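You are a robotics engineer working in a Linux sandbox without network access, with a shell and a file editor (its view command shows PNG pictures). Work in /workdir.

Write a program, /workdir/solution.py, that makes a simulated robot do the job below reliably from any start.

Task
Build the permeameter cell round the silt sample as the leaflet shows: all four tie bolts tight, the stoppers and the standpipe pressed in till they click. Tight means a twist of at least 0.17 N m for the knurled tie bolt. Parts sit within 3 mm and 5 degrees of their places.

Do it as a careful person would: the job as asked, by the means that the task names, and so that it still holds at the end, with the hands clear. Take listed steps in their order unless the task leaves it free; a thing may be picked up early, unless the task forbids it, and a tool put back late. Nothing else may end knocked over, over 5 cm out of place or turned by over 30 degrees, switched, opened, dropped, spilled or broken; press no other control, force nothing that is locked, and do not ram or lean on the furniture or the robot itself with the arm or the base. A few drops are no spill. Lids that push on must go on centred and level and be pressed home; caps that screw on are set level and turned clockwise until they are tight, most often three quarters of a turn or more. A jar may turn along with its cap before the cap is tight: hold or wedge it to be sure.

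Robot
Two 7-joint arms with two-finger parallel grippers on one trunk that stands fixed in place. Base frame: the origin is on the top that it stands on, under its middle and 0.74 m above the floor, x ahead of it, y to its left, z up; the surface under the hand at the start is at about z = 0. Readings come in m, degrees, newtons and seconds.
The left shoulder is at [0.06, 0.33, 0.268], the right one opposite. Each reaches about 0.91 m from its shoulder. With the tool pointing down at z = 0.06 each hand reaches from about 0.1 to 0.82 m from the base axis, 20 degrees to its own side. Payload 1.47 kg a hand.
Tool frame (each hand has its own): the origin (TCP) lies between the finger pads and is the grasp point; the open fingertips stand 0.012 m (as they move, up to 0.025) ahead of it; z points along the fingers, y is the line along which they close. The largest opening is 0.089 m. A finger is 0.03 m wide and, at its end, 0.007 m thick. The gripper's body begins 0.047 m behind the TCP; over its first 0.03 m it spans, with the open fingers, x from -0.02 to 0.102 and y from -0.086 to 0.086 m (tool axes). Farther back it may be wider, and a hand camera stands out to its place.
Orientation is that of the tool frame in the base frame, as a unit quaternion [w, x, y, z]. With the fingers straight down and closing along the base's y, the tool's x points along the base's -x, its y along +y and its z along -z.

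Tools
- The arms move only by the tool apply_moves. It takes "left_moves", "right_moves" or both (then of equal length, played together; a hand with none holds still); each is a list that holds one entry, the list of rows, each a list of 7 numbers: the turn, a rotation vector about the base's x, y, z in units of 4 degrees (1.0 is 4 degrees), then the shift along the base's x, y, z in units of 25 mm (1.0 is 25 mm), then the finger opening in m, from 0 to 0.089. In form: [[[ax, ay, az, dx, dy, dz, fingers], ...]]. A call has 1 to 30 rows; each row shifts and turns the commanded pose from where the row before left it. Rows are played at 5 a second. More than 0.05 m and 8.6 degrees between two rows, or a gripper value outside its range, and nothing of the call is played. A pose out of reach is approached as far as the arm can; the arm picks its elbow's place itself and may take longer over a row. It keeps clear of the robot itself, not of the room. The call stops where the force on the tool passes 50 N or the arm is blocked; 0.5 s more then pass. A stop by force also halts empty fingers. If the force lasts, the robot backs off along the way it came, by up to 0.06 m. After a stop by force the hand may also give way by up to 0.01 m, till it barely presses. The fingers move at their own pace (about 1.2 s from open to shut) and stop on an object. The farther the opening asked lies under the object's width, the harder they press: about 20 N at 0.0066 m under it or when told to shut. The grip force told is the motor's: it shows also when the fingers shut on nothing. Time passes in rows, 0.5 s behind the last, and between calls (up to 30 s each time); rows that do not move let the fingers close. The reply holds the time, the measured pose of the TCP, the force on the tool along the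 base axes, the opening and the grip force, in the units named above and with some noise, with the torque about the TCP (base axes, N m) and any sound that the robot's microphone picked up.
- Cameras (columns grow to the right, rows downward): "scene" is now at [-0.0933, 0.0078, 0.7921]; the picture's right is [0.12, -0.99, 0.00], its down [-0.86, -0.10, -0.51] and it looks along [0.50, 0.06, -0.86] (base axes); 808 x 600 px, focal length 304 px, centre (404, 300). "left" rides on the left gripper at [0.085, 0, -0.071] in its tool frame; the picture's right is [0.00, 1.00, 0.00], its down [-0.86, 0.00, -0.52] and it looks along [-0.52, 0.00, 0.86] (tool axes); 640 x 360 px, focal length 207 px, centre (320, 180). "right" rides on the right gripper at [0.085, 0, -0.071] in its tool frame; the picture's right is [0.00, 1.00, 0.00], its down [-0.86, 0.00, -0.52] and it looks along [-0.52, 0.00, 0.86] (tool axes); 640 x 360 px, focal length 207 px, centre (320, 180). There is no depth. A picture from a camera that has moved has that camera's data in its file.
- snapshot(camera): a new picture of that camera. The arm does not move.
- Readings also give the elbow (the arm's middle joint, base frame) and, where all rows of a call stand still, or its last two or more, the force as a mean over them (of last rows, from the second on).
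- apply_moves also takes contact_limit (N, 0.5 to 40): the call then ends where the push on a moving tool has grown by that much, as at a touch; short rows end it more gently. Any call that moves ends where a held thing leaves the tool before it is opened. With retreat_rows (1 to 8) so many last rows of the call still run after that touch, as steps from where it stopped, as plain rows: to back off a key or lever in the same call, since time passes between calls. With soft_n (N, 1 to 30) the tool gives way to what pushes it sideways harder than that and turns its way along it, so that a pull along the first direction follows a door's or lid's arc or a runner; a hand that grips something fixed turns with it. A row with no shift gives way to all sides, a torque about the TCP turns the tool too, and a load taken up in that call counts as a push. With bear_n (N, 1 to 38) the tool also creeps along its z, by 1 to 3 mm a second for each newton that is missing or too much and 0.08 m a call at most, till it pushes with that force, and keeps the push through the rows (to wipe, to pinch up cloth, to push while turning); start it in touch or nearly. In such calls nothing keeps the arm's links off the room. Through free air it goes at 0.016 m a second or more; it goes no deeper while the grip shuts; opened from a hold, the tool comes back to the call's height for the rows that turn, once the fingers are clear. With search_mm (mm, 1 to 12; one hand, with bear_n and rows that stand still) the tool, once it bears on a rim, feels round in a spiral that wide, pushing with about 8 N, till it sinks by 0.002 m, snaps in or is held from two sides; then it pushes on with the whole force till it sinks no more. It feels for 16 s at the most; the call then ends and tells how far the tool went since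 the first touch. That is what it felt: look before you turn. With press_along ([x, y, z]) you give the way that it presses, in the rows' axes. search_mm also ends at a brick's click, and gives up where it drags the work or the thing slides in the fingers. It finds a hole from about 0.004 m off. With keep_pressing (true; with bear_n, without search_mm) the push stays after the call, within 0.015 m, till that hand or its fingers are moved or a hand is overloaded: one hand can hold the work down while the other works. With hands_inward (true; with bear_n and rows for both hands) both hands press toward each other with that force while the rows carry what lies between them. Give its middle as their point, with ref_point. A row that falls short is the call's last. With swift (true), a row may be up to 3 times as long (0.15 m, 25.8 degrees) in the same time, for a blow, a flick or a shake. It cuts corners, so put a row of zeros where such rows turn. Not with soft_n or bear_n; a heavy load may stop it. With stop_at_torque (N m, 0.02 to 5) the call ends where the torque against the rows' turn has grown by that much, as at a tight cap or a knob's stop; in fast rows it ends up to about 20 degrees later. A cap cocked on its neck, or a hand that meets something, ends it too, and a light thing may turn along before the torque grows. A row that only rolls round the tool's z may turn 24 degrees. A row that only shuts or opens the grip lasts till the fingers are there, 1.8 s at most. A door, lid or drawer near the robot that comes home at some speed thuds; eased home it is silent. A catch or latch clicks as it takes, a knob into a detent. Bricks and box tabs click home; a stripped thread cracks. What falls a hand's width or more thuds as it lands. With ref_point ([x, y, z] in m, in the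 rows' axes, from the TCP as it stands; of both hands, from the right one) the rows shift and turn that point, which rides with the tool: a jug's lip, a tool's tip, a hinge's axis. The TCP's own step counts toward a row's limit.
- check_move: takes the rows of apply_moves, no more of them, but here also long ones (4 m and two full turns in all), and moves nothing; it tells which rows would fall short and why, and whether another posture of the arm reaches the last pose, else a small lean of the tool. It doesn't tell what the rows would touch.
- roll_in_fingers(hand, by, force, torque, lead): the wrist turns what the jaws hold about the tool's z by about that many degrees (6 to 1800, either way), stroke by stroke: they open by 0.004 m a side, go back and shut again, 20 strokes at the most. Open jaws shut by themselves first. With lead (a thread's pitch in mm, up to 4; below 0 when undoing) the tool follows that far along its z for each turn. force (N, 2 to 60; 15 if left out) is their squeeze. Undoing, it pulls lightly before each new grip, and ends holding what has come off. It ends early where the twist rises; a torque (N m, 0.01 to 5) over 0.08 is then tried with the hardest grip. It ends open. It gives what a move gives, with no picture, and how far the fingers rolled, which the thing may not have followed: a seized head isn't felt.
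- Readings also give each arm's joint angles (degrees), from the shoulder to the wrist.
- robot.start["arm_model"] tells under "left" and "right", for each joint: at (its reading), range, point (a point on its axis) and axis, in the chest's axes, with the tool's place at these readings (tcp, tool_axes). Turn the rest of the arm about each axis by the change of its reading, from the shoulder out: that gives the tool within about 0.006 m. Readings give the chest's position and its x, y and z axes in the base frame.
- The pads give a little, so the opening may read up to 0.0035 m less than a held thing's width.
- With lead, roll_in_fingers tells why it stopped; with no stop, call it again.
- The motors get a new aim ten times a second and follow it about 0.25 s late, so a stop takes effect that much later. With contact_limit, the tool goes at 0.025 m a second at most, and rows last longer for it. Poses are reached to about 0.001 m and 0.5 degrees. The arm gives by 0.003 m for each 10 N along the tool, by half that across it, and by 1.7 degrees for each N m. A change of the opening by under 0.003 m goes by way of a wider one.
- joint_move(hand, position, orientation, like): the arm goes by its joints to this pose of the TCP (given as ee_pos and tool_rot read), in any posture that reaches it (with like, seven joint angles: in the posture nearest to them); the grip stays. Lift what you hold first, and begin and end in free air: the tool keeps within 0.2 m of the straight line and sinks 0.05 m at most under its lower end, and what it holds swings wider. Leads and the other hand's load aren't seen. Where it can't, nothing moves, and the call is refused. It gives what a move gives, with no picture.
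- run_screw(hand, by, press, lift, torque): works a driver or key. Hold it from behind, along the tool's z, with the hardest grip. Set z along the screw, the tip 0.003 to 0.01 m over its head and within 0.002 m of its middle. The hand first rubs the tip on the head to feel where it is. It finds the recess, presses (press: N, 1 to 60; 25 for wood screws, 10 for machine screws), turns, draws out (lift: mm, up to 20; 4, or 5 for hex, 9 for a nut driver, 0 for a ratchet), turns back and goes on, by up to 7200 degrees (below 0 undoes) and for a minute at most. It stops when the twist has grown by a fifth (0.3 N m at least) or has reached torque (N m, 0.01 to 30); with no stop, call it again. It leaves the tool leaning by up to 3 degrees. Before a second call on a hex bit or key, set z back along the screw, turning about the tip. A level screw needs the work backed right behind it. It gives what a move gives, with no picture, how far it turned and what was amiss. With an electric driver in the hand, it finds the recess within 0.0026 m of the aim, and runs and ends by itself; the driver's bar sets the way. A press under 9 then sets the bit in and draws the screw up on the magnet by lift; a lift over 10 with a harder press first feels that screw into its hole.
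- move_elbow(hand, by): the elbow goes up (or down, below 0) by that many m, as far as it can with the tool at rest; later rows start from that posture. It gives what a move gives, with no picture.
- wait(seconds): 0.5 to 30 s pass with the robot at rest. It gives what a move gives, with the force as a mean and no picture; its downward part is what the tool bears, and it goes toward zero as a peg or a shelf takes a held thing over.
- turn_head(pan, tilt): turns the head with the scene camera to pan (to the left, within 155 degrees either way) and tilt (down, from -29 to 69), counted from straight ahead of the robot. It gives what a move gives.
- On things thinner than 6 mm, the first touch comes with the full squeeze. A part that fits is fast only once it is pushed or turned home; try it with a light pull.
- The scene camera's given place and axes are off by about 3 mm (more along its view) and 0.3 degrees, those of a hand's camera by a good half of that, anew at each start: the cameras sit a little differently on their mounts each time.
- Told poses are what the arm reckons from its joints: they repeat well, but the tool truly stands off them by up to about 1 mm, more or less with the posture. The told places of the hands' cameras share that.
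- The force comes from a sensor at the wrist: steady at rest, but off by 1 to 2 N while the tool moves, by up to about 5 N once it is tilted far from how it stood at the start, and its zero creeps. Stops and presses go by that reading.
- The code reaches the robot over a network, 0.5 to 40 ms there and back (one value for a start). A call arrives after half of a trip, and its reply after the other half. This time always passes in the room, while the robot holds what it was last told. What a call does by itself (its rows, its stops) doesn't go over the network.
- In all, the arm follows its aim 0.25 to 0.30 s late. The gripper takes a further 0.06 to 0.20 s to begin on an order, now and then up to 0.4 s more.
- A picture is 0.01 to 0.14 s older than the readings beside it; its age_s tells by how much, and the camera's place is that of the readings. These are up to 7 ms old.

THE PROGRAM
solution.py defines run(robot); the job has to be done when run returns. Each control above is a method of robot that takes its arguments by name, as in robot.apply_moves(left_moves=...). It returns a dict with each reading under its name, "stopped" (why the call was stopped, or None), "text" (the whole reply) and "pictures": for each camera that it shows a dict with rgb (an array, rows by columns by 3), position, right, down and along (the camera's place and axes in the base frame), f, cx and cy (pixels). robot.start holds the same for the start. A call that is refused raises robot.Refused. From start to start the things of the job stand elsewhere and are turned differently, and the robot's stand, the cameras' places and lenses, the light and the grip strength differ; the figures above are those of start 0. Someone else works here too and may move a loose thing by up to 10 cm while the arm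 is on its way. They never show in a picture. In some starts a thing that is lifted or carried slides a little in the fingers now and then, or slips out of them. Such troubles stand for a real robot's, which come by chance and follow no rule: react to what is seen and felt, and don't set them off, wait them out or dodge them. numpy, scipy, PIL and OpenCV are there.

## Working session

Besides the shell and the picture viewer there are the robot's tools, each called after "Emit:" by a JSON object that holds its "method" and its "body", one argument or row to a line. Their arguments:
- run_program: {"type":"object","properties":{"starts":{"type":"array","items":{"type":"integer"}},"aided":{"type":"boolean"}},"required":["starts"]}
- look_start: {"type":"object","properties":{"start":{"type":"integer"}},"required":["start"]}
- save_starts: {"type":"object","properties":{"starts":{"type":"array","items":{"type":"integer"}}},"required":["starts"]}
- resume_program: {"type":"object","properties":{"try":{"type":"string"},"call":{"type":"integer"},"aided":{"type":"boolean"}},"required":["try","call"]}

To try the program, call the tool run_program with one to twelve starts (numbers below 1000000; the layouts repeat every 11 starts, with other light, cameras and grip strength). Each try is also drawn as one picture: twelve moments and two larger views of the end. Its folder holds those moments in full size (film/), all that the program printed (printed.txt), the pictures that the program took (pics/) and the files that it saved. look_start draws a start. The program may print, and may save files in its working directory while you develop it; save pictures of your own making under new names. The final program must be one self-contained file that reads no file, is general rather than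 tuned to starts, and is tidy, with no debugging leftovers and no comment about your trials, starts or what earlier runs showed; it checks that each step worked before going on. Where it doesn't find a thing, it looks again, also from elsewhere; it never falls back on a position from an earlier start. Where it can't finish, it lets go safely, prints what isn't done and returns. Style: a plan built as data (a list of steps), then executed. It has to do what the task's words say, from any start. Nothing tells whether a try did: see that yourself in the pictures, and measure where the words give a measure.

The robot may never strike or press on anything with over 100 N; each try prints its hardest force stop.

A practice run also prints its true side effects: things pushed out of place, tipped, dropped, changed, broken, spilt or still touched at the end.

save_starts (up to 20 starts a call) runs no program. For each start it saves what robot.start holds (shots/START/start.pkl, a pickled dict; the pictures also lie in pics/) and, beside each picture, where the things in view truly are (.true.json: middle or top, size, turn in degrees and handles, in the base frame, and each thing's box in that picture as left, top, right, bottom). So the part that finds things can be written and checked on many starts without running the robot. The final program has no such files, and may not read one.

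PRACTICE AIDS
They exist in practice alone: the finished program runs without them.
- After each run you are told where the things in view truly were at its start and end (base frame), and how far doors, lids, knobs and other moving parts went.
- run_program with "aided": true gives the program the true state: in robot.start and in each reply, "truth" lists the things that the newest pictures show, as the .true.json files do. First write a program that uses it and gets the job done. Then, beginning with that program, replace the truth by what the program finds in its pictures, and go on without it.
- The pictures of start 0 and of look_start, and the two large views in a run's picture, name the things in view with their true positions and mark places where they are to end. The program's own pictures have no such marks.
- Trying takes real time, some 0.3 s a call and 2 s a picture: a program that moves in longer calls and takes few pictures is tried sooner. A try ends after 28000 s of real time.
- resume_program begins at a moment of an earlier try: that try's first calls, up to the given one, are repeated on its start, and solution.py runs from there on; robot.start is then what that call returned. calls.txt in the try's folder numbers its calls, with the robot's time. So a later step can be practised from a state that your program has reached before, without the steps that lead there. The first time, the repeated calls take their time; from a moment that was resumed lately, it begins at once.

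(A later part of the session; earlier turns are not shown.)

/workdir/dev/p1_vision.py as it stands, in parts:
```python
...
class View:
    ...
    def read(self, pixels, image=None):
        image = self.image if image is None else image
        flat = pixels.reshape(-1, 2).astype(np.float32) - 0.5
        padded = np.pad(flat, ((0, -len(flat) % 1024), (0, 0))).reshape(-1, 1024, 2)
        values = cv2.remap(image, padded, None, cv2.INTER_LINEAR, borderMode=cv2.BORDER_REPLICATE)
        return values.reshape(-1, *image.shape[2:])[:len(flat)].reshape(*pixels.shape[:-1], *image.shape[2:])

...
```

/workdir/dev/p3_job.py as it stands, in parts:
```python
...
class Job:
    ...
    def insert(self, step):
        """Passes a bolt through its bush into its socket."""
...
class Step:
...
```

```bash
cd /workdir/dev; cat p2_arm.py; grep -n -B14 -A14 "TROUBLE" ../runs/029_start3005/trace.txt | cut -c1-220 | tail -80
```

```text
# ---------------------------------------------------------------- the arms

WIDE_OPEN = 89.0
CAMERA_AT, CAMERA_ALONG = np.array([-85.0, 0, 71]), np.array([0.518, 0, -0.855])     # in the hand's frame
WRIST_AT = (0, 0, 250)
EASY_REACH = (330, 620)         # how far out from its shoulder an arm works at ease
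SHOULDER_IN = 45                # turned outward, a shoulder would swing its bulge ahead into the leaflet


def tips_ahead(opening):
    """How far the fingertips stand ahead of the TCP."""
    return np.sqrt(55 ** 2 - (opening / 2 - 9) ** 2) - 30


def hand_shell(opening):
    """Points on the undersides and flanks of the fingers, the gripper, its camera and the wrist."""
    tip, pad = -tips_ahead(opening), opening / 2
    knuckle = 52 + 0.39 * opening
    levels = [(tip, 15, pad, pad + 7), (tip + 10, 15, pad, pad + 13), (tip + 38, 15, pad, pad + 20),
              (tip + 54, 18, pad, pad + 35), (55, 20, 0, knuckle), (47, 24, 0, 52), (100, 32, 0, 52),
              (165, 45, 0, 45), (220, 60, 0, 60)]
    points = [(x, sign * y, z) for z, half, inner, outer in levels for sign in (1, -1)
              for x in np.linspace(-half, half, 7) for y in np.linspace(inner, outer, 2 + int((outer - inner) / 8))]
    return np.array(points + [(x, y, 60) for x in range(-110, -20, 10) for y in (-18, -6, 6, 18)])


def fingers(opening):
    """The fingers as solids that hide things from the hand's camera."""
    tip = -tips_ahead(opening)
    return [solid(tip + low, 60, 16, thick / 2 + 0.6, y=sign * (opening + thick) / 2)
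            for sign in (1, -1) for low, thick in ((-1, 7), (9, 14), (40, 36))] + [solid(45, 80, 26, 55)]


def shifted(numbers, x=0.0, y=0.0, z=0.0):
    return numbers + [x, y, z, 0, 0, 0]


def at_least(numbers, z):
    """The same place, raised to a height if it is under that."""
    return shifted(numbers, z=max(0.0, z - numbers[2]))


class Arm:
    """One arm: its commanded pose as six numbers, its latest readings and its camera."""

    def __init__(self, robot, side):
        self.robot, self.side, self.reply = robot, side, robot.start
        self.mount, self.opening, self.clicked = np.zeros(6), WIDE_OPEN, False
        self.model, self.first_pose = robot.start["arm_model"][side], self.pose
        self.pivots = 1000 * np.add(self.model["point"], robot.start["chest position"])
        yaw = yaw_of(self.pose)
        self.mid_wrist = yaw - self.wrist_angle
        self.home_yaw = self.mid_wrist + wrap(180 - self.mid_wrist)     # camera on the far side
        self.aim = numbers_of(self.pose, yaw)

    def reading(self, name):
        return np.array(self.reply[f"{self.side}_{name}"], float)

    @property
    def pose(self):
        pose = pose_at(*1000 * self.reading("ee_pos"))
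        pose[:3, :3] = Rotation.from_quat(np.roll(self.reading("tool_rot"), -1)).as_matrix() * [-1, 1, -1]
        return pose

    @property
    def width(self):
        return 1000 * float(self.reading("gripper_width"))

    @property
    def wrist_angle(self):
        """The last joint's angle, counted like the hand's yaw."""
        return self.reading("joint angles")[-1] * self.model["axis"][-1][2]

    @property
    def is_wound(self):
        """Whether the elbow, which wanders as the arm works, has swung too far to a side."""
        shoulder, forearm = self.reading("joint angles")[[0, 4]]
        return not SHOULDER_IN - 25 < shoulder < SHOULDER_IN + 55 or abs(forearm) > 50

    def strain(self, hand):
        """The level step that would bring the wrist of a hand within easy reach."""
        out = (apply(pose_at(*hand), WRIST_AT) - self.pivots[0])[:2]
        return out * (np.clip(np.linalg.norm(out), *EASY_REACH) / np.linalg.norm(out) - 1)

    def pose_with(self, angles):
        """The hand's pose at some joint angles."""
        turns = Rotation.from_rotvec((angles - self.model["at"])[:, None] * self.model["axis"], degrees=True).as_matrix()
        pose = self.first_pose.copy()
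        for turn, pivot in zip(turns[::-1], self.pivots[::-1]):
            pose[:3] = turn @ pose[:3]
            pose[:3, 3] += pivot - turn @ pivot
        return pose

    def posture_for(self, hand):
        """The joint angles that put the hand at a place, with the elbow up and the shoulder turned inward."""
        goal, sign, limits = pose_at(*hand), self.model["axis"][0][2], np.transpose(self.model["range"])
        inward = sign * bearing(hand, *self.pivots[0, :2])
        shoulder = max(inward, SHOULDER_IN)
        wish = np.clip([shoulder, 0, inward - shoulder, 115, 0, 65, inward - sign * (hand[3] - self.home_yaw)], *limits)

        def misses_by(angles):
            off = (self.pose_with(angles) - goal)[:3] * [300, 300, 300, 1]
            return np.r_[off.ravel(), (angles - wish) / [5, 10, 10, 10, 10, 10, 10]]

        return least_squares(misses_by, wish, bounds=limits).x

    def leap(self, hand):
        """Goes by the joints to a place, so that the elbow starts afresh."""
        tool = Rotation.from_matrix(pose_at(*hand)[:3, :3] * [-1, 1, -1])
        with suppress(self.robot.Refused):      # rows will take it there instead
            self.reply = self.robot.joint_move(hand=self.side, position=(hand[:3] / 1000).tolist(),
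                                               orientation=np.roll(tool.as_quat(), 1).tolist(),
                                               like=self.posture_for(hand).tolist())
            self.take_stock()
            if self.reply["stopped"]:
                raise Trouble(f"the {self.side} hand did not arrive ({self.reply['stopped']})")

    def rows_to(self, goal, pace=40.0):
        change = goal - self.aim
        lean = np.hypot(*change[4:])
        only_rolls = np.hypot(*change[:2]) + lean < 1e-6 and abs(change[2]) < 2
        turns = abs(change[3]) / 23.5 if only_rolls else (abs(change[3]) + lean) / 8
        count = int(np.ceil(max(1, np.linalg.norm(change[:3]) / pace, turns)))
        way = [pose_at(*(self.aim + change * k / count)) for k in range(count + 1)]
        self.aim = np.array(goal, float)
        return [[*Rotation.from_matrix(b[:3, :3] @ a[:3, :3].T).as_rotvec(degrees=True) / 4,
                 *(b[:3, 3] - a[:3, 3]) / 25, self.opening / 1000] for a, b in zip(way, way[1:])]

    def rows_at_rest(self, count=1, opening=None):
        self.opening = self.opening if opening is None else float(np.clip(opening, 0, WIDE_OPEN))
        return count * [[0, 0, 0, 0, 0, 0, self.opening / 1000]]

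    def play(self, rows, **options):
        """Plays rows; returns why they were stopped, if they were."""
        rows = np.array(rows, float).tolist()
        for first in range(0, len(rows), 30):
            self.reply = self.robot.apply_moves(**{f"{self.side}_moves": [rows[first:first + 30]]}, **options)
            self.clicked |= any(sound in str(self.reply.get("heard")) for sound in ("snap", "click"))
            if self.reply["stopped"]:
                break
        return self.reply["stopped"]

    def take_stock(self, trust=1.0):
        """Brings the commanded pose up to date with the measured one; returns how far they differed."""
        off = numbers_of(self.pose, self.mid_wrist + self.wrist_angle) - self.aim
        self.aim += off * np.where(abs(off) > 1.2, 1.0, np.array([1, 1, 1, 1, 0.3, 0.3]) * trust)
        self.mid_wrist = self.aim[3] - self.wrist_angle
        return np.linalg.norm(off[:3])

    def move(self, *goals, pace=40.0, still=0, opening=None):
        """Goes through free air by way of the goals; a new opening is taken on after the first."""
        rows = self.rows_to(goals[0], pace) + self.rows_at_rest(len(goals) > 1, opening)
        for goal in goals[1:-1]:
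            rows += self.rows_to(goal, pace)
        if len(goals) > 1:
            rows += self.rows_at_rest(len(goals) > 2) + self.rows_to(goals[-1], pace)
        stopped = self.play(rows + self.rows_at_rest(still))
        if self.take_stock(1.0 if stopped else 0.4) > 12 or stopped:
            raise Trouble(f"the {self.side} hand did not arrive ({stopped or 'out of reach'})")

    def align(self, goal, point):
        """Goes to the goal, and corrects till a point of the hand's frame stands where the goal puts it."""
        wanted = apply(pose_at(*goal), point)
        self.move(goal)
        for _ in range(2):
            miss = (wanted - apply(self.pose, point))[:2]
            if np.linalg.norm(miss) > 0.55:
                self.move(shifted(self.aim, *0.65 * miss))      # short moves overshoot

    def feel(self, down, limit):
        """Goes down so far, or till something pushes back; returns whether something did."""
        stopped = self.play(self.rows_to(shifted(self.aim, z=-down), 5.0), contact_limit=limit)
        if stopped:
            self.take_stock()
        return bool(stopped)

    def bear(self, force, **options):
        """Pushes along the fingers with a force."""
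        self.play(self.rows_at_rest(4), bear_n=force, **options)
        self.take_stock()

    def set_opening(self, opening):
        self.play(self.rows_at_rest(1, opening))

    def view(self):
        picture = self.robot.snapshot(camera=self.side)["pictures"][self.side]
        return View(picture, self.mount, [f.moved(self.pose) for f in fingers(self.width)])
559-390 t739 l apply 4  [559.7, -37.9, 212.0, 39.2, 0.1, 0.1] F [0.2, 0.0, -0.1] Tz 0.01 w 36.4 g 0.1 
560-391 t741 l apply 6 {'contact_limit': 5} [559.9, -38.0, 183.4, 39.0, 0.1, 0.0] F [0.2, 0.0, 0.1] Tz 0.01 w 36.4 g 0.2 
561-392 t747 l apply 22  [559.9, -37.7, 182.2, 31.8, 0.1, 0.0] F [0.3, 0.2, 0.1] Tz 0.01 w 31.2 g 0.0 
562-   # STEP draw down bolt 4
563-393 t749 l apply 5  [455.2, -83.1, 212.0, 38.8, -0.1, -0.0] F [0.3, 0.7, 0.1] Tz 0.0 w 36.4 g 0.0 
564-394 t751 l apply 6 {'contact_limit': 5} [455.0, -83.2, 183.2, 38.7, -0.2, 0.2] F [0.4, 0.2, 0.1] Tz 0.01 w 36.4 g 0.0 
565-395 t757 l apply 22  [455.1, -83.2, 182.6, 21.7, -0.1, -0.1] F [0.4, 0.1, -0.2] Tz 0.01 w 31.2 g 0.1 
566-   # STEP tighten the bolts
567-396 t759 l apply 4  [513.0, -117.7, 211.1, 28.5, -0.0, 0.1] F [0.2, 0.1, 0.0] Tz 0.01 w 36.4 g 0.0 
568-397 t760 l apply 6 {'contact_limit': 5} [514.1, -117.0, 182.5, 28.6, -0.0, 0.1] F [0.3, 0.1, 0.0] Tz 0.01 w 36.4 g 0.1 
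569-398 t779 l roll_  {'by': 240, 'lead': 1.0, 'torque': 0.24} [512.1, -116.9, 182.0, 328.3, 0.3, -0.5] F [0.3, 0.3, 0.1] Tz 0.01 w 37.2 g 0.0 fingers rolled: 240.0| strokes: 2
570-   # tightened (46, 34) 240.0 None 24.7
571-399 t781 l apply 9  [501.7, -3.0, 210.5, 23.9, 0.0, -0.0] F [0.7, 0.3, 0.1] Tz 0.0 w 37.2 g 0.1 
572-400 t783 l apply 6 {'contact_limit': 5} [501.9, -3.1, 184.0, 23.7, 0.0, -0.0] F [0.6, 0.4, 0.1] Tz 0.01 w 37.2 g 0.0 stopped in row 6 (left hand): the force on the tool changed by as much
573:   # TROUBLE the fingers met something on their way round a knob
574-401 t784 l apply 4  [502.0, -3.1, 184.3, 23.7, 0.0, -0.0] F [0.3, 0.6, 0.0] Tz 0.01 w 37.2 g 0.1 
575-402 t785 l apply 2  [501.7, -3.3, 205.0, 23.7, -0.1, -0.0] F [0.4, 0.2, 0.0] Tz 0.01 w 37.2 g 0.1 
576-   # STEP tighten the bolts
577-403 t786 l apply 2  [501.4, -3.4, 257.5, 23.7, 0.0, -0.0] F [0.5, 0.4, -0.2] Tz 0.01 w 37.2 g 0.1 
578-404 t790 l joint  {'position': [0.5138178032449082, -0.11738838369065456, 0.2584], 'orientation': [0.0, 1.0, -6.123233995736766e-17, -0.0], 'like': [44.8694546973222, 34.91013548577844, -0.4567788613730141, 63.477287
579-405 t791 l apply 4  [514.6, -117.3, 211.8, 179.9, -0.1, 0.0] F [0.3, 0.3, 0.1] Tz 0.01 w 37.2 g 0.1 
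580-406 t793 l apply 6 {'contact_limit': 5} [514.6, -117.2, 182.6, 179.9, -0.1, 0.1] F [0.3, 0.1, 0.2] Tz 0.01 w 37.2 g 0.1 
581-407 t809 l roll_  {'by': 240, 'lead': 1.0, 'torque': 0.24} [512.6, -116.4, 182.3, 85.4, -0.2, 0.0] F [0.3, 0.3, 0.0] Tz 0.01 w 37.2 g 0.0 fingers rolled: 82.0| strokes: 3| stopped: the twist at the wrist rose to the 
582-   # tightened (46, 34) 82.0 the twist at the wrist rose to the torque asked for 24.5
583-408 t811 l apply 5  [500.2, -3.6, 211.6, 85.3, -0.2, -0.1] F [0.2, 0.1, -0.5] Tz 0.0 w 37.2 g 0.2 
584-409 t812 l apply 6 {'contact_limit': 5} [500.9, -3.8, 183.6, 85.4, 0.0, -0.0] F [0.4, 0.3, 0.0] Tz 0.01 w 37.2 g 0.1 
585-410 t838 l roll_  {'by': 240, 'lead': 1.0, 'torque': 0.24} [500.0, -3.3, 182.4, 113.8, -0.1, -0.1] F [0.3, 0.2, -0.2] Tz 0.01 w 37.2 g 0.0 fingers rolled: 133.0| strokes: 4| stopped: the twist at the wrist rose to th
586-   # tightened (-46, -34) 133.0 the twist at the wrist rose to the torque asked for 25.0
587-411 t839 l apply 4  [560.0, -38.2, 211.1, 113.8, -0.0, 0.2] F [0.0, -0.1, -0.2] Tz 0.0 w 37.2 g 0.1 
```

```bash
cd /workdir/dev; grep -l "round a knob" ../runs/*/printed.txt; sed -n 1,175p p1_vision.py
```

```text
../runs/029_start3005/printed.txt
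"""Builds the permeameter cell as its leaflet shows.

Lengths are in mm and angles in degrees; a pose is a 4 x 4 matrix in the robot's base frame.
A part's frame has its origin under the part's middle, z up.  A hand's frame is its tool
frame turned over, so that z points up the fingers and an upright part lies square in it.
"""
from collections import Counter
from contextlib import suppress
from dataclasses import dataclass, replace
from functools import lru_cache
from itertools import chain, combinations, cycle, islice
from typing import Callable

import cv2
import numpy as np
from scipy.ndimage import gaussian_filter1d, maximum_filter1d
from scipy.optimize import least_squares
from scipy.spatial.transform import Rotation


class Trouble(Exception):
    """Something did not go as it should."""
    weight = 1      # as how many tries it counts


class Missing(Trouble):
    """A search of the whole bench was in vain."""
    weight = 3


# ---------------------------------------------------------------- poses

def pose_at(x=0.0, y=0.0, z=0.0, yaw=0.0, lean_x=0.0, lean_y=0.0):
    pose = np.eye(4)
    turn = Rotation.from_rotvec([lean_x, lean_y, 0], degrees=True) * Rotation.from_euler("z", yaw, degrees=True)
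    pose[:3, :3], pose[:3, 3] = turn.as_matrix(), (x, y, z)
    return pose


def numbers_of(pose, near_yaw=0.0):
    """The six arguments of pose_at for a pose, with the yaw nearest to near_yaw."""
    axis = np.cross([0, 0, 1], pose[:3, 2])
    lean = axis / max(np.linalg.norm(axis), 1e-12) * tilt_of(pose)
    flat = Rotation.from_rotvec(-lean, degrees=True).as_matrix() @ pose[:3, :3]
    yaw = np.degrees(np.arctan2(flat[1, 0], flat[0, 0]))
    return np.array([*pose[:3, 3], near_yaw + wrap(yaw - near_yaw), *lean[:2]])


def tilt_of(pose):
    return np.degrees(np.arccos(np.clip(pose[2, 2], -1, 1)))


def yaw_of(pose):
    return numbers_of(pose)[3]


def wrap(angle, period=360.0):
    return (angle + period / 2) % period - period / 2


def apply(pose, points):
    return np.asarray(points, float) @ pose[:3, :3].T + pose[:3, 3]


def upward(pose, height):
    """The pose of a part that is the same upside down, told so that its axis does not point down."""
    return pose if pose[2, 2] >= 0 else pose @ pose_at(z=height, lean_x=180)


def apart(a, b):
    """Level distance between two poses."""
    return float(np.linalg.norm(a[:2, 3] - b[:2, 3]))


def facing(pose, other):
    """The pose of a plate, or the same turned end for end, whichever is more like the other."""
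    return pose @ pose_at(yaw=180) if pose[:3, 0] @ other[:3, 0] < 0 else pose


inverse = np.linalg.inv


# ---------------------------------------------------------------- shapes

# What grows across an outline toward the part's inside, as weights of red, green, blue and roughness.
WARM, LIGHT, DARK = (1, 0, -1, 0), (0.6, 0.6, 0.6, 0), (-0.6, -0.6, -0.6, 0)
TEAL, RED, ROUGH, ANY = (-0.7, 1.4, -0.7, 0), (1, -1, 0, 0), (0, 0, 0, 1), (0, 0, 0, 0)


def against(cue):
    return tuple(-c for c in cue)


def arc(centre, radius, cue, middle=0.0, half=180.0):
    """Outline samples, a row each: point, direction (the inside is on its left) and cue."""
    count = int(np.clip(np.radians(2 * half) * radius / 2.5, 6, 48))
    a = np.radians(middle + half * ((np.arange(count) + 0.5) / count * 2 - 1))
    out = np.stack([np.cos(a), np.sin(a), 0 * a], 1)
    return np.hstack([centre + radius * out, np.cross([0, 0, 1], out), np.tile(cue, (count, 1))])


def line(a, b, cue, spacing=4.0):
    a, b = np.array(a, float), np.array(b, float)
    length = np.linalg.norm(b - a)
    count = max(2, int(length / spacing))
    points = a + ((np.arange(count) + 0.5) / count)[:, None] * (b - a)
    return np.hstack([points, np.tile([*(b - a) / length, *cue], (count, 1))])


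def bearing(eye, x=0.0, y=0.0):
    return np.degrees(np.arctan2(eye[1] - y, eye[0] - x))


def flanks(eye, radius, low, high, cue, x=0.0, y=0.0):
    """The two straight sides of an upright cylinder as the eye sees them."""
    reach = np.hypot(eye[0] - x, eye[1] - y)
    if reach < 1.5 * radius:
        return []
    half, sides = np.degrees(np.arccos(radius / reach)), []
    for sign, heights in ((1, (low, high)), (-1, (high, low))):
        a = np.radians(bearing(eye, x, y) + sign * half)
        sides.append(line(*[(x + radius * np.cos(a), y + radius * np.sin(a), z) for z in heights], cue))
    return sides


def drum(eye, radius, low, high, cue, x=0.0, y=0.0):
    """The whole outline of a cylinder, for an eye that is over its lower end."""
    near, reach = bearing(eye, x, y), np.hypot(eye[0] - x, eye[1] - y)
    half = np.degrees(np.arccos(min(1.0, radius / max(reach, 1e-6))))
    edges = flanks(eye, radius, low, high, cue, x, y)
    if eye[2] > high:
        edges.append(arc((x, y, high), radius, cue, near + 180, 175 - half))
    elif half > 15:
        edges.append(arc((x, y, high), radius, cue, near, half - 5) * np.repeat([1, -1, 1], [3, 3, 4]))
    if half > 15:
        edges.append(arc((x, y, low), radius, cue, near, half - 5))
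    return edges


def bore(eye, radius, low, high, cue, x=0.0, y=0.0):
    """The opening that shows through a hole, if any does."""
    near = bearing(eye, x, y)
    overlap = np.hypot(eye[0] - x, eye[1] - y) * (high - low) / (eye[2] - low) / (2 * radius)
    if overlap > 0.9 or eye[2] < high:
        return []
    half = np.degrees(np.arccos(overlap)) - 8
    return [arc((x, y, high), radius, against(cue), near, half),
            arc((x, y, low), radius, against(cue), near + 180, half)]


def slab(eye, half_x, half_y, low, high, cue):
    """The outline of a plate: the lower edge of a side that faces the eye, else the upper one."""
    corners = np.array([(half_x, -half_y), (half_x, half_y), (-half_x, half_y), (-half_x, -half_y)])
    edges = []
    for a, b in zip(corners, np.roll(corners, -1, 0)):
        z = low if np.dot(eye[:2] - (a + b) / 2, a + b) > 0 else high
        edges.append(line((*a, z), (*b, z), cue))
    return edges


def spots(z, *radii):
    """Points on a level face, for a test of its colour."""
    a = np.radians(np.arange(0, 360, 30))
    return np.vstack([np.stack([r * np.cos(a), r * np.sin(a), z + 0 * a], 1) for r in radii])


@dataclass(frozen=True, eq=False)
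class Solid:
    """An upright cylinder (half_y is None) or a box, in the frame of a pose."""
    pose: np.ndarray
    low: float
    high: float
    half_x: float
    half_y: float = None
```

```bash
cd /workdir/dev; cat x11.py; cat final.sh build.sh; cat xrun.py; cat devtail.py
```

```text
class Tester(Job):
    cheat=0.0
    def grasp_for(self,thing,near=None):
        hand,cost=Job.grasp_for(self,thing,near)
        if near is not None and not thing.is_askew and self.todo[0] not in self.slides:
            self.slides.append(self.todo[0]); g=max(s.top for s in thing.body)+tips_ahead(thing.part.width)-hand[2]
            if g>12 and self.rng.random()<0.3:
                self.cheat=self.rng.uniform(0.5*g,g-5); hand=shifted(hand,z=self.cheat); note('FORCED SLIDE',round(self.cheat,1))
        return hand,cost
    def take_up(self,part):
        self.cheat=0.0
        Job.take_up(self,part)
        if self.cheat:
            l=self.load; l.taken=l.taken@pose_at(z=self.cheat); l.gripped+=self.cheat; l.shown=0.0; l.grasp=shifted(l.grasp,z=-self.cheat)
    def travel(self, arm, goal, opening=None, floor=LOW_PARTS):
        step=self.todo[0] if self.todo else None
        if self.load and not self.load.thing.is_askew and step not in self.tried and step in PLAN[2:9]:
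            self.tried.append(step)
            if not self.cheat and self.rng.random()<0.55:
                pts=np.vstack([hand_shell(arm.opening),self.load.points])
                rows=[r for g in self.bench.way(arm.aim,goal,pts,TRAY_RIM,self.load.sag) for r in arm.rows_to(g)]
                left=np.array([np.linalg.norm(25*np.sum(np.array(rows)[k:,3:5],0)) for k in range(len(rows))])
                k=max(0,int(np.argmax(left<self.rng.uniform(20,120)))-2); rows=rows[:k+3]; w=step.part.width+12
                for r in rows[k:]: r[6]=w/1000
                arm.opening=w; arm.play(rows); note('FORCED DROP',step.part.name,k)
                raise Trouble('forced drop')
        return Job.travel(self,arm,goal,opening,floor)
def run(robot):
    spy=_SPY[0]=Spy(robot); job=Tester(spy); job.tried=[]; job.slides=[]
    job.rng=np.random.default_rng(int(np.asarray(robot.start['pictures']['scene']['rgb']).sum())%2**31)
    job.todo=job.todo[:11]
    try: job.carry_out()
    finally: spy.dump()
cd /workdir/dev; cat p1_vision.py p2_arm.py p3_job.py | grep -v '^ *note(' > ../solution.py; python3 -c "exec(open('../solution.py').read())"; grep -n 'note' ../solution.py; wc ../solution.py; date
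cd /workdir/dev; cat p1_vision.py p2_arm.py p3_job.py devtail.py ${1:-xrun.py} > ../solution.py; python3 -c "exec(open('../solution.py').read())"; date

_run=run
def run(robot):
    import copy
    spy=_SPY[0]=Spy(robot)
    try: _run(spy)
    finally: spy.dump()


# ================= development only =================
import pickle as _pickle, time as _time, re as _re
np.set_printoptions(precision=2, suppress=True, linewidth=200)
class Spy:
    def __init__(s, robot, first=0):
        s._r = robot; s.start = robot.start; s.Refused = robot.Refused; s.log = []; s.n = first; s.f = open('trace.txt', 'w'); s.states = {}
    def note(s, *a):
        print(*a, file=s.f); s.f.flush()
    def __getattr__(s, name):
        if name.startswith('_'): raise AttributeError(name)
        fn = getattr(s._r, name)
        def call(**kw):
            r = fn(**kw); s.n += 1
            s.log.append((s.n, name, kw, r))
            h = kw.get('hand') or ('left' if 'left_moves' in kw else 'right')
            if name == 'snapshot': s.note(s.n, 'snap', kw['camera'], 'pic', sum(1 for l in s.log if l[1] == 'snapshot'))
            else:
                q = r[h + '_tool_rot']; P = pose_at(*1000 * np.array(r[h + '_ee_pos'])); P[:3, :3] = Rotation.from_quat(np.roll(q, -1)).as_matrix() * [-1, 1, -1]
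                extra = [l[:70] for l in r['text'].split('\n') if not _re.match(r'(left_|right_|time_s|chest|head pan|left joints|right joints)', l) and l.strip()]
                s.note(s.n, 't%.0f' % r['time_s'], h[0], name[:5], len(kw[h + '_moves'][0]) if h + '_moves' in kw else '', {k: v for k, v in kw.items() if not k.endswith('moves') and k != 'hand'} or '',
                       np.round(numbers_of(P, 180), 1).tolist(), 'F', r[h + '_force'], 'Tz', r[h + '_wrist_torque'][2], 'w %.1f' % (1000 * r[h + '_gripper_width']), 'g', r[h + '_gripper_force'], '| '.join(extra)[:400])
            return r
        return call
    def dump(s):
        _pickle.dump({'start': s.start, 'log': s.log, 'states': s.states}, open('log.pkl', 'wb'))

_SPY=[None]
def note(*a):
    if _SPY[0]: _SPY[0].note('   #', *a)
```

```bash
cd /workdir/dev; sed -n 175,400p p1_vision.py
```

```text
    @property
    def top(self):
        x, y, z, origin = self.pose[2]
        return origin + z * self.high + np.hypot(x * self.half_x, y * (self.half_y or self.half_x))

    def gap(self, points):
        """How far points lie outside; below zero inside."""
        p = apply(inverse(self.pose), points)
        if self.half_y is None:
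            sides = [np.hypot(p[..., 0], p[..., 1]) - self.half_x]
        else:
            sides = [abs(p[..., 0]) - self.half_x, abs(p[..., 1]) - self.half_y]
        out = np.stack(sides + [np.maximum(self.low - p[..., 2], p[..., 2] - self.high)])
        return np.linalg.norm(np.maximum(out, 0), axis=0) + np.minimum(out.max(0), 0)

    def faces(self):
        """Points that cover its two ends."""
        spans = [np.linspace(-half, half, 2 + int(half / 6)) for half in (self.half_x, self.half_y or self.half_x)]
        return apply(self.pose, [(x, y, z) for x in spans[0] for y in spans[1] for z in (self.low, self.high)])

    def moved(self, pose):
        return Solid(pose @ self.pose, self.low, self.high, self.half_x, self.half_y)


def solid(low, high, half_x, half_y=None, x=0.0, y=0.0):
    return Solid(pose_at(x, y), low, high, half_x, half_y)


# ---------------------------------------------------------------- the kit

CORNERS = [(46, 34), (-46, -34), (-46, 34), (46, -34)]      # crosswise, as bolts are tightened
PORT_PITCH = 24
TRAY_FLOOR, TRAY_RIM = 4, 18


@dataclass(frozen=True, eq=False)
class Part:
    name: str
    outline: Callable       # eye in the part's frame -> outline samples
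    solids: tuple
    colour: str = None      # the class of colour that its face shows ...
    face: np.ndarray = None  # ... at these points
    stored_at: float = TRAY_FLOOR  # height of its origin in the tray
    width: float = 0.0      # between the fingers
    tips: float = 0.0       # height of the fingertips over its origin in a grip
    squeeze: float = 7.0    # how far under the width the fingers are told to shut
    room: float = 12.0      # how far over the width they open round it
    aside: float = 0.0      # how far off its axis the part is taken
    lean: float = 0.0       # how far the hand leans as it takes it
    feeler: float = 4.0     # the opening at which the fingertips meet its top
    anywhere: Callable = None   # its outline in any posture and on any ground, where that is another
    reversible: bool = False    # whether it is the same upside down

    @property
    def height(self):
        return max(s.high for s in self.solids)

    @property
    def radius(self):
        return max(np.hypot(s.half_x, s.half_y or 0) for s in self.solids)

    @property
    def astray(self):
        """The part as it shows out of its place."""
        return replace(self, outline=self.anywhere, colour=None) if self.anywhere else self

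    def middle(self, pose):
        return apply(pose, (0, 0, self.height / 2))

    def resting(self, tilt, toward):
        """Its pose when it leans so far toward a bearing, with its middle over the origin and its foot on that level."""
        height = self.radius * np.sin(np.radians(tilt)) + self.height / 2 * np.cos(np.radians(tilt))
        return pose_at(z=height, yaw=toward) @ pose_at(lean_y=tilt) @ pose_at(z=-self.height / 2)

    def samples(self, eye):
        if self.reversible and eye[2] < self.height / 2:
            over = pose_at(z=self.height, lean_x=180)
            samples = self.samples(apply(over, eye))
            return np.hstack([apply(over, samples[:, :3]), samples[:, 3:6] @ over[:3, :3], samples[:, 6:]])
        return np.vstack(self.outline(eye))

    def body(self, pose):
        return [s.moved(pose) for s in self.solids]


def base_outline(eye):
    return [edge for x, y in CORNERS for edge in drum(eye, 8.7, 20.5, 32.7, WARM, x, y)]


def ring_outline(eye):
    return [arc((0, 0, 55.7), 27, ANY)] + bore(eye, 22.8, 52, 55.7, against(WARM))


def ring_anywhere(eye):
    return drum(eye, 27, 0.3, 55.7, ANY) + bore(eye, 22.8, 52, 55.7, ANY)


def collar_outline(eye, cue=LIGHT):
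    return drum(eye, 29.1, 0, 43.6, cue) + bore(eye, 23, 0, 43.6, cue)


def head_outline(eye):
    holes = [edge for x, y in CORNERS for edge in bore(eye, 5.6, 4.3, 14.4, TEAL, x, y)]
    return slab(eye, 57.4, 45.5, 4.3, 14.4, TEAL) + holes + [arc((k * PORT_PITCH, 0, 35.7), 7.1, WARM) for k in (-1, 0, 1)]


BASE = Part("base", base_outline, (solid(0, 20, 75, 58), solid(0, 18, 98, 8),
                                   *[solid(20, 33, 9, x=x, y=y) for x, y in CORNERS]), stored_at=0)
STONE = Part("porous stone", lambda eye: drum(eye, 22, 0.4, 12.3, WARM), (solid(0, 13, 22),),
             "stone", spots(13, 8, 17), width=44, tips=2.5, squeeze=5, feeler=30, reversible=True)
GASKET = Part("rubber gasket", lambda eye: drum(eye, 29.1, 0.4, 4.6, DARK) + bore(eye, 22.8, 0.4, 4.6, DARK),
              (solid(0, 5, 29),), "black", spots(5, 26), stored_at=12, width=11.7, tips=-3.5, squeeze=5,
              room=7, aside=23.1, feeler=49, reversible=True)
RING = Part("sample ring", ring_outline, (solid(0, 56, 27),), "silt", spots(52, 6, 14), width=53.9, tips=26,
            feeler=46, anywhere=ring_anywhere, reversible=True)
SPRING = Part("cell spring", lambda eye: drum(eye, 16.7, 0.5, 33.3, LIGHT), (solid(0, 34, 17),),
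              width=34.1, tips=8, squeeze=4, feeler=25, anywhere=lambda eye: drum(eye, 16.7, 0.5, 33.3, ROUGH),
              reversible=True)
COLLAR = Part("cell collar", collar_outline, (solid(0, 44, 29),), width=58, tips=16, feeler=48,
              anywhere=lambda eye: collar_outline(eye, ANY), reversible=True)
HEAD = Part("head plate", head_outline, (solid(4, 14.5, 58, 46), solid(14, 27, 31, 11), solid(27, 36, 31, 7)),
            width=22, tips=17.5)
BUSH = Part("bolt bush", lambda eye: drum(eye, 9.5, 6, 13, LIGHT) + [arc((0, 0, 12.3), 3.2, DARK)],
            (solid(0, 13, 9.5),), "white", spots(13, 7), stored_at=6, width=18.7, tips=6.7, squeeze=5)
BOLT = Part("tie bolt", lambda eye: drum(eye, 12.3, 135.5, 147.8, DARK),
            (solid(135, 148, 12.5), solid(127, 135, 7), solid(0, 127, 2.5)),
            "black", spots(148, 4, 9), width=24.9, tips=133, lean=12)
STOPPER = Part("stopper", lambda eye: drum(eye, 6.6, 9.3, 25, RED), (solid(0, 25, 6.5),),
               "red", spots(25, 3.5), stored_at=8, width=14.1, tips=11, room=8)
PIPE = Part("standpipe", lambda eye: drum(eye, 7.1, 9.2, 23.6, WARM) + flanks(eye, 6, 30, 100, ANY),
            (solid(0, 148, 7),), "warm", spots(17, 3), stored_at=8, width=12, tips=100)


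# ---------------------------------------------------------------- pictures

class View:
    """A picture, white-balanced, with its camera; mount corrects the camera's told place."""

    def __init__(self, picture, mount=np.zeros(6), blocks=()):
        self.picture, self.blocks = picture, list(blocks)
        self.focal, self.centre = picture["f"], np.array([picture["cx"], picture["cy"]])
        self.set_mount(mount)
        rgb = np.asarray(picture["rgb"], np.float32)
        some = rgb[::4, ::4].reshape(-1, 3)
        pale = some[(np.ptp(some, axis=1) < 0.22 * some.max(1)) & (some.max(1) < 250) & (some.min(1) > 90)]
        cast = np.median(pale / pale.mean(1, keepdims=True), axis=0) if len(pale) > 50 else np.ones(3)
        grey, speck = rgb.mean(2), cv2.getStructuringElement(cv2.MORPH_ELLIPSE, (5, 5))
        roughness = cv2.morphologyEx(grey, cv2.MORPH_CLOSE, speck) - cv2.morphologyEx(grey, cv2.MORPH_OPEN, speck)
        self.image = np.dstack([rgb / cast.astype(np.float32), np.minimum(1.5 * roughness, 50)])
        self.white = float(np.percentile(some.mean(1), 92))

    def set_mount(self, mount):
        told = np.array([self.picture[k] for k in ("right", "down", "along")], float)
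        self.eye = 1000 * np.asarray(self.picture["position"], float) + mount[:3] @ told
        self.axes = Rotation.from_rotvec(mount[3:], degrees=True).as_matrix().T @ told

    def project(self, points):
        p = (points - self.eye) @ self.axes.T
        return p[..., :2] / np.maximum(p[..., 2:], 1.0) * self.focal + self.centre

    def on_level(self, pixels, z):
        """The points at height z that the pixels show; nan where they look upward."""
        flat = (np.asarray(pixels, float) - self.centre) / self.focal
        rays = np.concatenate([flat, np.ones_like(flat[..., :1])], -1) @ self.axes
        return self.eye + rays * (z - self.eye[2]) / np.where(rays[..., 2:] < -0.05, rays[..., 2:], np.nan)

    def read(self, pixels, image=None):
        image = self.image if image is None else image
        flat = pixels.reshape(-1, 2).astype(np.float32) - 0.5
        padded = np.pad(flat, ((0, -len(flat) % 1024), (0, 0))).reshape(-1, 1024, 2)
        values = cv2.remap(image, padded, None, cv2.INTER_LINEAR, borderMode=cv2.BORDER_REPLICATE)
        return values.reshape(-1, *image.shape[2:])[:len(flat)].reshape(*pixels.shape[:-1], *image.shape[2:])

    def in_frame(self, pixels):
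        return ((pixels > 3) & (pixels < np.array(self.image.shape[1::-1]) - 3)).all(-1)

    def sees(self, points, blocks=()):
        """Which points are in the picture and behind neither the fingers nor the given solids."""
        seen = self.in_frame(self.project(points))
        rays = self.eye - points
        rays /= np.linalg.norm(rays, axis=1, keepdims=True)
        steps = np.arange(2.0, np.linalg.norm(self.eye - points, axis=1).max() - 30, 3.0)
        way = points[:, None] + steps[:, None] * rays[:, None]
        for block in [*self.blocks, *blocks]:
            seen &= block.gap(way).min(1, initial=np.inf) > 0.3
        return seen

    @lru_cache(12)
    def mask(self, colour):
        """The pixels of a class of colour."""
        r, g, b, _ = np.moveaxis(cv2.GaussianBlur(self.image, (0, 0), 1.5 if colour == "stone" else 0.6), 2, 0) + 2
        light, warmth = (r + g + b) / 3 / self.white, (r - b) / (r + b)
        tests = {
            "brass": lambda: (warmth > 0.2) & (g > 0.6 * r) & (g - b > 0.8 * (r - g)),
            "warm": lambda: (warmth > 0.04) & (g > 0.6 * r),
            "stone": lambda: (warmth > 0.025) & (warmth < 0.22) & (light > 0.4),
            "silt": lambda: (warmth > 0.14) & (g > 0.55 * r) & (g - b < 1.4 * (r - g)) & (light < 0.75),
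            "black": lambda: (light < 0.42) & (abs(warmth) < 0.17) & (abs(r - g) < 0.2 * g),
            "white": lambda: (light > 0.6) & (abs(warmth) < 0.12),
            "red": lambda: (r > 1.6 * g) & (r > 1.5 * b),
            "teal": lambda: (g > 1.45 * r) & (g > 0.85 * b),
            "blue": lambda: (warmth < -0.17) & (b > 1.2 * g),
        }
        return tests[colour]().astype(np.float32)

    @lru_cache(6)
    def trays(self):
        """The pixels within the outlines of the blue trays."""
        filled = np.zeros(self.image.shape[:2], np.float32)
        for contour in cv2.findContours(self.mask("blue").astype(np.uint8), cv2.RETR_EXTERNAL, cv2.CHAIN_APPROX_SIMPLE)[0]:
            if cv2.contourArea(contour) > 1500:
                cv2.fillConvexPoly(filled, cv2.convexHull(contour), 1.0)
        return filled

    def shows_colour(self, part, pose, blocks=()):
        """The share of the part's face that has its colour."""
        if part.colour is None:
            return 1.0
        points = apply(pose, part.face)
        points = points[self.sees(points, blocks)]
        return float(self.read(self.project(points), self.mask(part.colour)).mean()) if len(points) else 0.5

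    def normals(self, points, directions):
        """The pixels of outline points, and the outline's outward normals there."""
        pixels = self.project(points)
```

```bash
cd /workdir/dev; grep -n "contact_limit': 5" ../runs/029_start3005/trace.txt | cut -c1-170 | tail -30; grep -n "cell head" ../runs/029_start3005/trace.txt | cut -c1-170
```

```text
414:280 t401 l apply 6 {'contact_limit': 5} [513.2, -118.6, 188.4, 142.4, -0.4, 0.0] F [0.0, 0.5, 0.2] Tz 0.01 w 36.8 g 0.1 
448:305 t475 l apply 6 {'contact_limit': 5} [501.2, -3.9, 188.7, 150.5, 0.3, -0.1] F [0.3, 0.1, 0.1] Tz 0.01 w 36.4 g 0.0 
483:331 t546 l apply 6 {'contact_limit': 5} [558.7, -37.4, 188.2, 187.5, 0.2, 0.2] F [0.4, 0.0, 0.1] Tz 0.02 w 37.7 g 0.1 
488:336 t560 l apply 6 {'contact_limit': 5} [559.9, -37.8, 187.2, 180.2, -0.0, 0.2] F [0.0, 0.1, 0.3] Tz 0.01 w 36.4 g 0.1 
494:342 t583 l apply 6 {'contact_limit': 5} [559.3, -37.4, 185.9, 179.8, 0.1, 0.2] F [0.3, 0.3, 0.2] Tz 0.02 w 36.4 g 0.0 
524:363 t635 l apply 6 {'contact_limit': 5} [455.4, -83.3, 188.2, 187.5, 0.0, -0.0] F [0.3, 0.4, 0.1] Tz 0.01 w 36.4 g 0.1 
536:373 t680 l apply 6 {'contact_limit': 5} [513.6, -117.4, 184.8, 27.8, 0.1, 0.2] F [0.4, 0.3, 0.1] Tz 0.01 w 36.8 g 0.0 
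540:376 t690 l apply 6 {'contact_limit': 5} [501.6, -3.3, 184.2, 29.2, -0.1, 0.1] F [0.4, 0.5, 0.2] Tz 0.02 w 36.4 g 0.1 
544:379 t701 l apply 6 {'contact_limit': 5} [560.4, -37.5, 183.3, 38.8, 0.1, 0.1] F [0.1, 0.2, -0.1] Tz 0.01 w 36.4 g 0.1 
548:382 t711 l apply 6 {'contact_limit': 5} [455.5, -83.1, 184.5, 38.5, 0.0, -0.0] F [0.3, 0.2, 0.0] Tz 0.02 w 36.4 g 0.1 
552:385 t722 l apply 6 {'contact_limit': 5} [514.5, -117.8, 182.9, 27.5, 0.1, -0.1] F [0.2, 0.4, 0.3] Tz 0.01 w 37.2 g 0.0 
556:388 t731 l apply 6 {'contact_limit': 5} [501.1, -3.6, 183.0, 29.8, 0.0, -0.0] F [0.6, 0.2, 0.1] Tz 0.01 w 36.4 g 0.1 
560:391 t741 l apply 6 {'contact_limit': 5} [559.9, -38.0, 183.4, 39.0, 0.1, 0.0] F [0.2, 0.0, 0.1] Tz 0.01 w 36.4 g 0.2 
564:394 t751 l apply 6 {'contact_limit': 5} [455.0, -83.2, 183.2, 38.7, -0.2, 0.2] F [0.4, 0.2, 0.1] Tz 0.01 w 36.4 g 0.0 
568:397 t760 l apply 6 {'contact_limit': 5} [514.1, -117.0, 182.5, 28.6, -0.0, 0.1] F [0.3, 0.1, 0.0] Tz 0.01 w 36.4 g 0.1 
572:400 t783 l apply 6 {'contact_limit': 5} [501.9, -3.1, 184.0, 23.7, 0.0, -0.0] F [0.6, 0.4, 0.1] Tz 0.01 w 37.2 g 0.0 stopped in row 6 (left hand): the force on the to
580:406 t793 l apply 6 {'contact_limit': 5} [514.6, -117.2, 182.6, 179.9, -0.1, 0.1] F [0.3, 0.1, 0.2] Tz 0.01 w 37.2 g 0.1 
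584:409 t812 l apply 6 {'contact_limit': 5} [500.9, -3.8, 183.6, 85.4, 0.0, -0.0] F [0.4, 0.3, 0.0] Tz 0.01 w 37.2 g 0.1 
588:412 t841 l apply 6 {'contact_limit': 5} [559.8, -38.0, 182.6, 113.8, -0.1, 0.1] F [0.3, 0.4, -0.1] Tz 0.01 w 37.2 g 0.1 
592:415 t871 l apply 6 {'contact_limit': 5} [454.8, -83.4, 182.9, 136.1, 0.0, 0.1] F [0.3, 0.3, -0.2] Tz 0.01 w 37.2 g 0.1 
596:418 t892 l apply 6 {'contact_limit': 5} [514.2, -117.1, 181.7, 75.9, 0.1, 0.1] F [0.1, 0.3, -0.2] Tz 0.0 w 37.2 g 0.1 
600:421 t909 l apply 6 {'contact_limit': 5} [501.4, -3.4, 182.6, 68.9, 0.5, -0.2] F [0.3, 0.5, -0.2] Tz 0.0 w 36.4 g 0.0 
606:426 t930 l apply 6 {'contact_limit': 5} [559.5, -38.2, 182.2, 180.2, 0.0, -0.0] F [0.1, 0.5, -0.4] Tz 0.0 w 36.0 g 0.1 
610:429 t946 l apply 6 {'contact_limit': 5} [454.7, -83.4, 182.4, 155.8, -0.1, 0.1] F [0.1, 0.4, 0.0] Tz 0.01 w 37.2 g 0.2 
289:   # cell head plate [ 506.84  -59.24  130.8  -119.91] [-0.42 -0.52 -0.    0.05] 0.84 0.79
314:   # cell head plate [ 507.14  -60.26  130.8  -119.98] [ 0.73  0.76 -0.   -0.06] 0.79 0.87
340:   # cell head plate [ 507.44  -59.84  130.8  -120.06] [-0.51  0.05 -0.   -0.08] 0.85 0.55
380:   # cell head plate [ 506.72  -60.33  130.8  -119.9 ] [ 0.79 -0.38  0.    0.16] 0.89 0.63
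405:   # cell head plate [ 506.92  -61.13  130.8  -120.11] [ 0.59  0.58 -0.   -0.21] 0.9 0.58
439:   # cell head plate [ 507.33  -60.7   130.8  -120.1 ] [-0.57  0.14 -0.    0.01] 0.94 0.68
473:   # cell head plate [ 506.97  -60.03  130.8  -120.05] [-0.4  -0.65 -0.    0.06] 0.89 0.37
516:   # cell head plate [ 507.54  -60.53  130.8  -120.17] [ 0.14  0.75 -0.   -0.12] 0.96 0.6
628:   # cell head plate [ 507.19  -60.77  129.91 -120.53] [ 0.38 -0.19  0.01 -0.36] 0.97 0.54
653:   # cell head plate [ 507.54  -59.84  129.91 -120.31] [-0.97 -0.17  0.01  0.22] 0.99 0.51
679:   # cell head plate [ 508.44  -59.91  129.9  -120.32] [-0.4   0.82 -0.   -0.02] 0.99 0.52
```

```bash
cd /workdir/dev; python3 - <<'E'
s=open('x11.py').read()
s=s.replace("    job.todo=job.todo[:11]\n","    job.todo.insert(10,Step('stop',lambda j,st: j.todo.__setitem__(slice(1,None),[])))\n")
s=s.replace("if g>12 and self.rng.random()<0.3","if g>12 and self.rng.random()<0.1")
open('x12.py','w').write(s)
E
sh build.sh x12.py; python3 t_dr3.py 2>&1 | tail -40
```

```text
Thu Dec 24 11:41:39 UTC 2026
018_start22 put a gasket round the lower stone dt 3 row 8/16 hand 143 z 107 found at None troubles 0
018_start23 put a gasket round the upper stone dt 2 row 3/3 hand 321 z 64 found at None troubles 0
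018_start23 put a gasket round the upper stone dt 43 row 1/1 hand 319 z 40 found at None troubles 0
019_start23 stand the spring           dt 4 row 8/17 hand 237 z 151 found at None troubles 5
019_start29 lay the lower stone        dt 4 row 11/16 hand 80 z 110 found at None troubles 1
019_start29 put on the collar          dt 4 row 8/17 hand 265 z 191 found at None troubles 1
019_start33 lay the lower stone        dt 5 row 14/17 hand 4 z 111 found at None troubles 1
020_start30                            dt 2 row 3/11 hand 242 z 60 found at None troubles 0
021_start30 stand the sample ring      dt 4 row 7/12 hand 90 z 97 found at None troubles 1
023_start65 put on the head plate      dt 4 row 11/18 hand 151 z 150 found at None troubles 1
025_start1001 lay the lower stone        dt 4 row 13/15 hand 3 z 74 found at None troubles 3
025_start1005 put on the collar          dt 4 row 9/14 hand 102 z 167 found at None troubles 1
028_start70 put on the upper gasket    dt 2 row 3/3 hand 66 z 74 found at None troubles 1
028_start72 put on the upper gasket    dt 1 row 3/3 hand 82 z 63 found at None troubles 1
028_start72 put on the upper gasket    dt 4 row 8/20 hand 122 z 88 found at None troubles 1
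```

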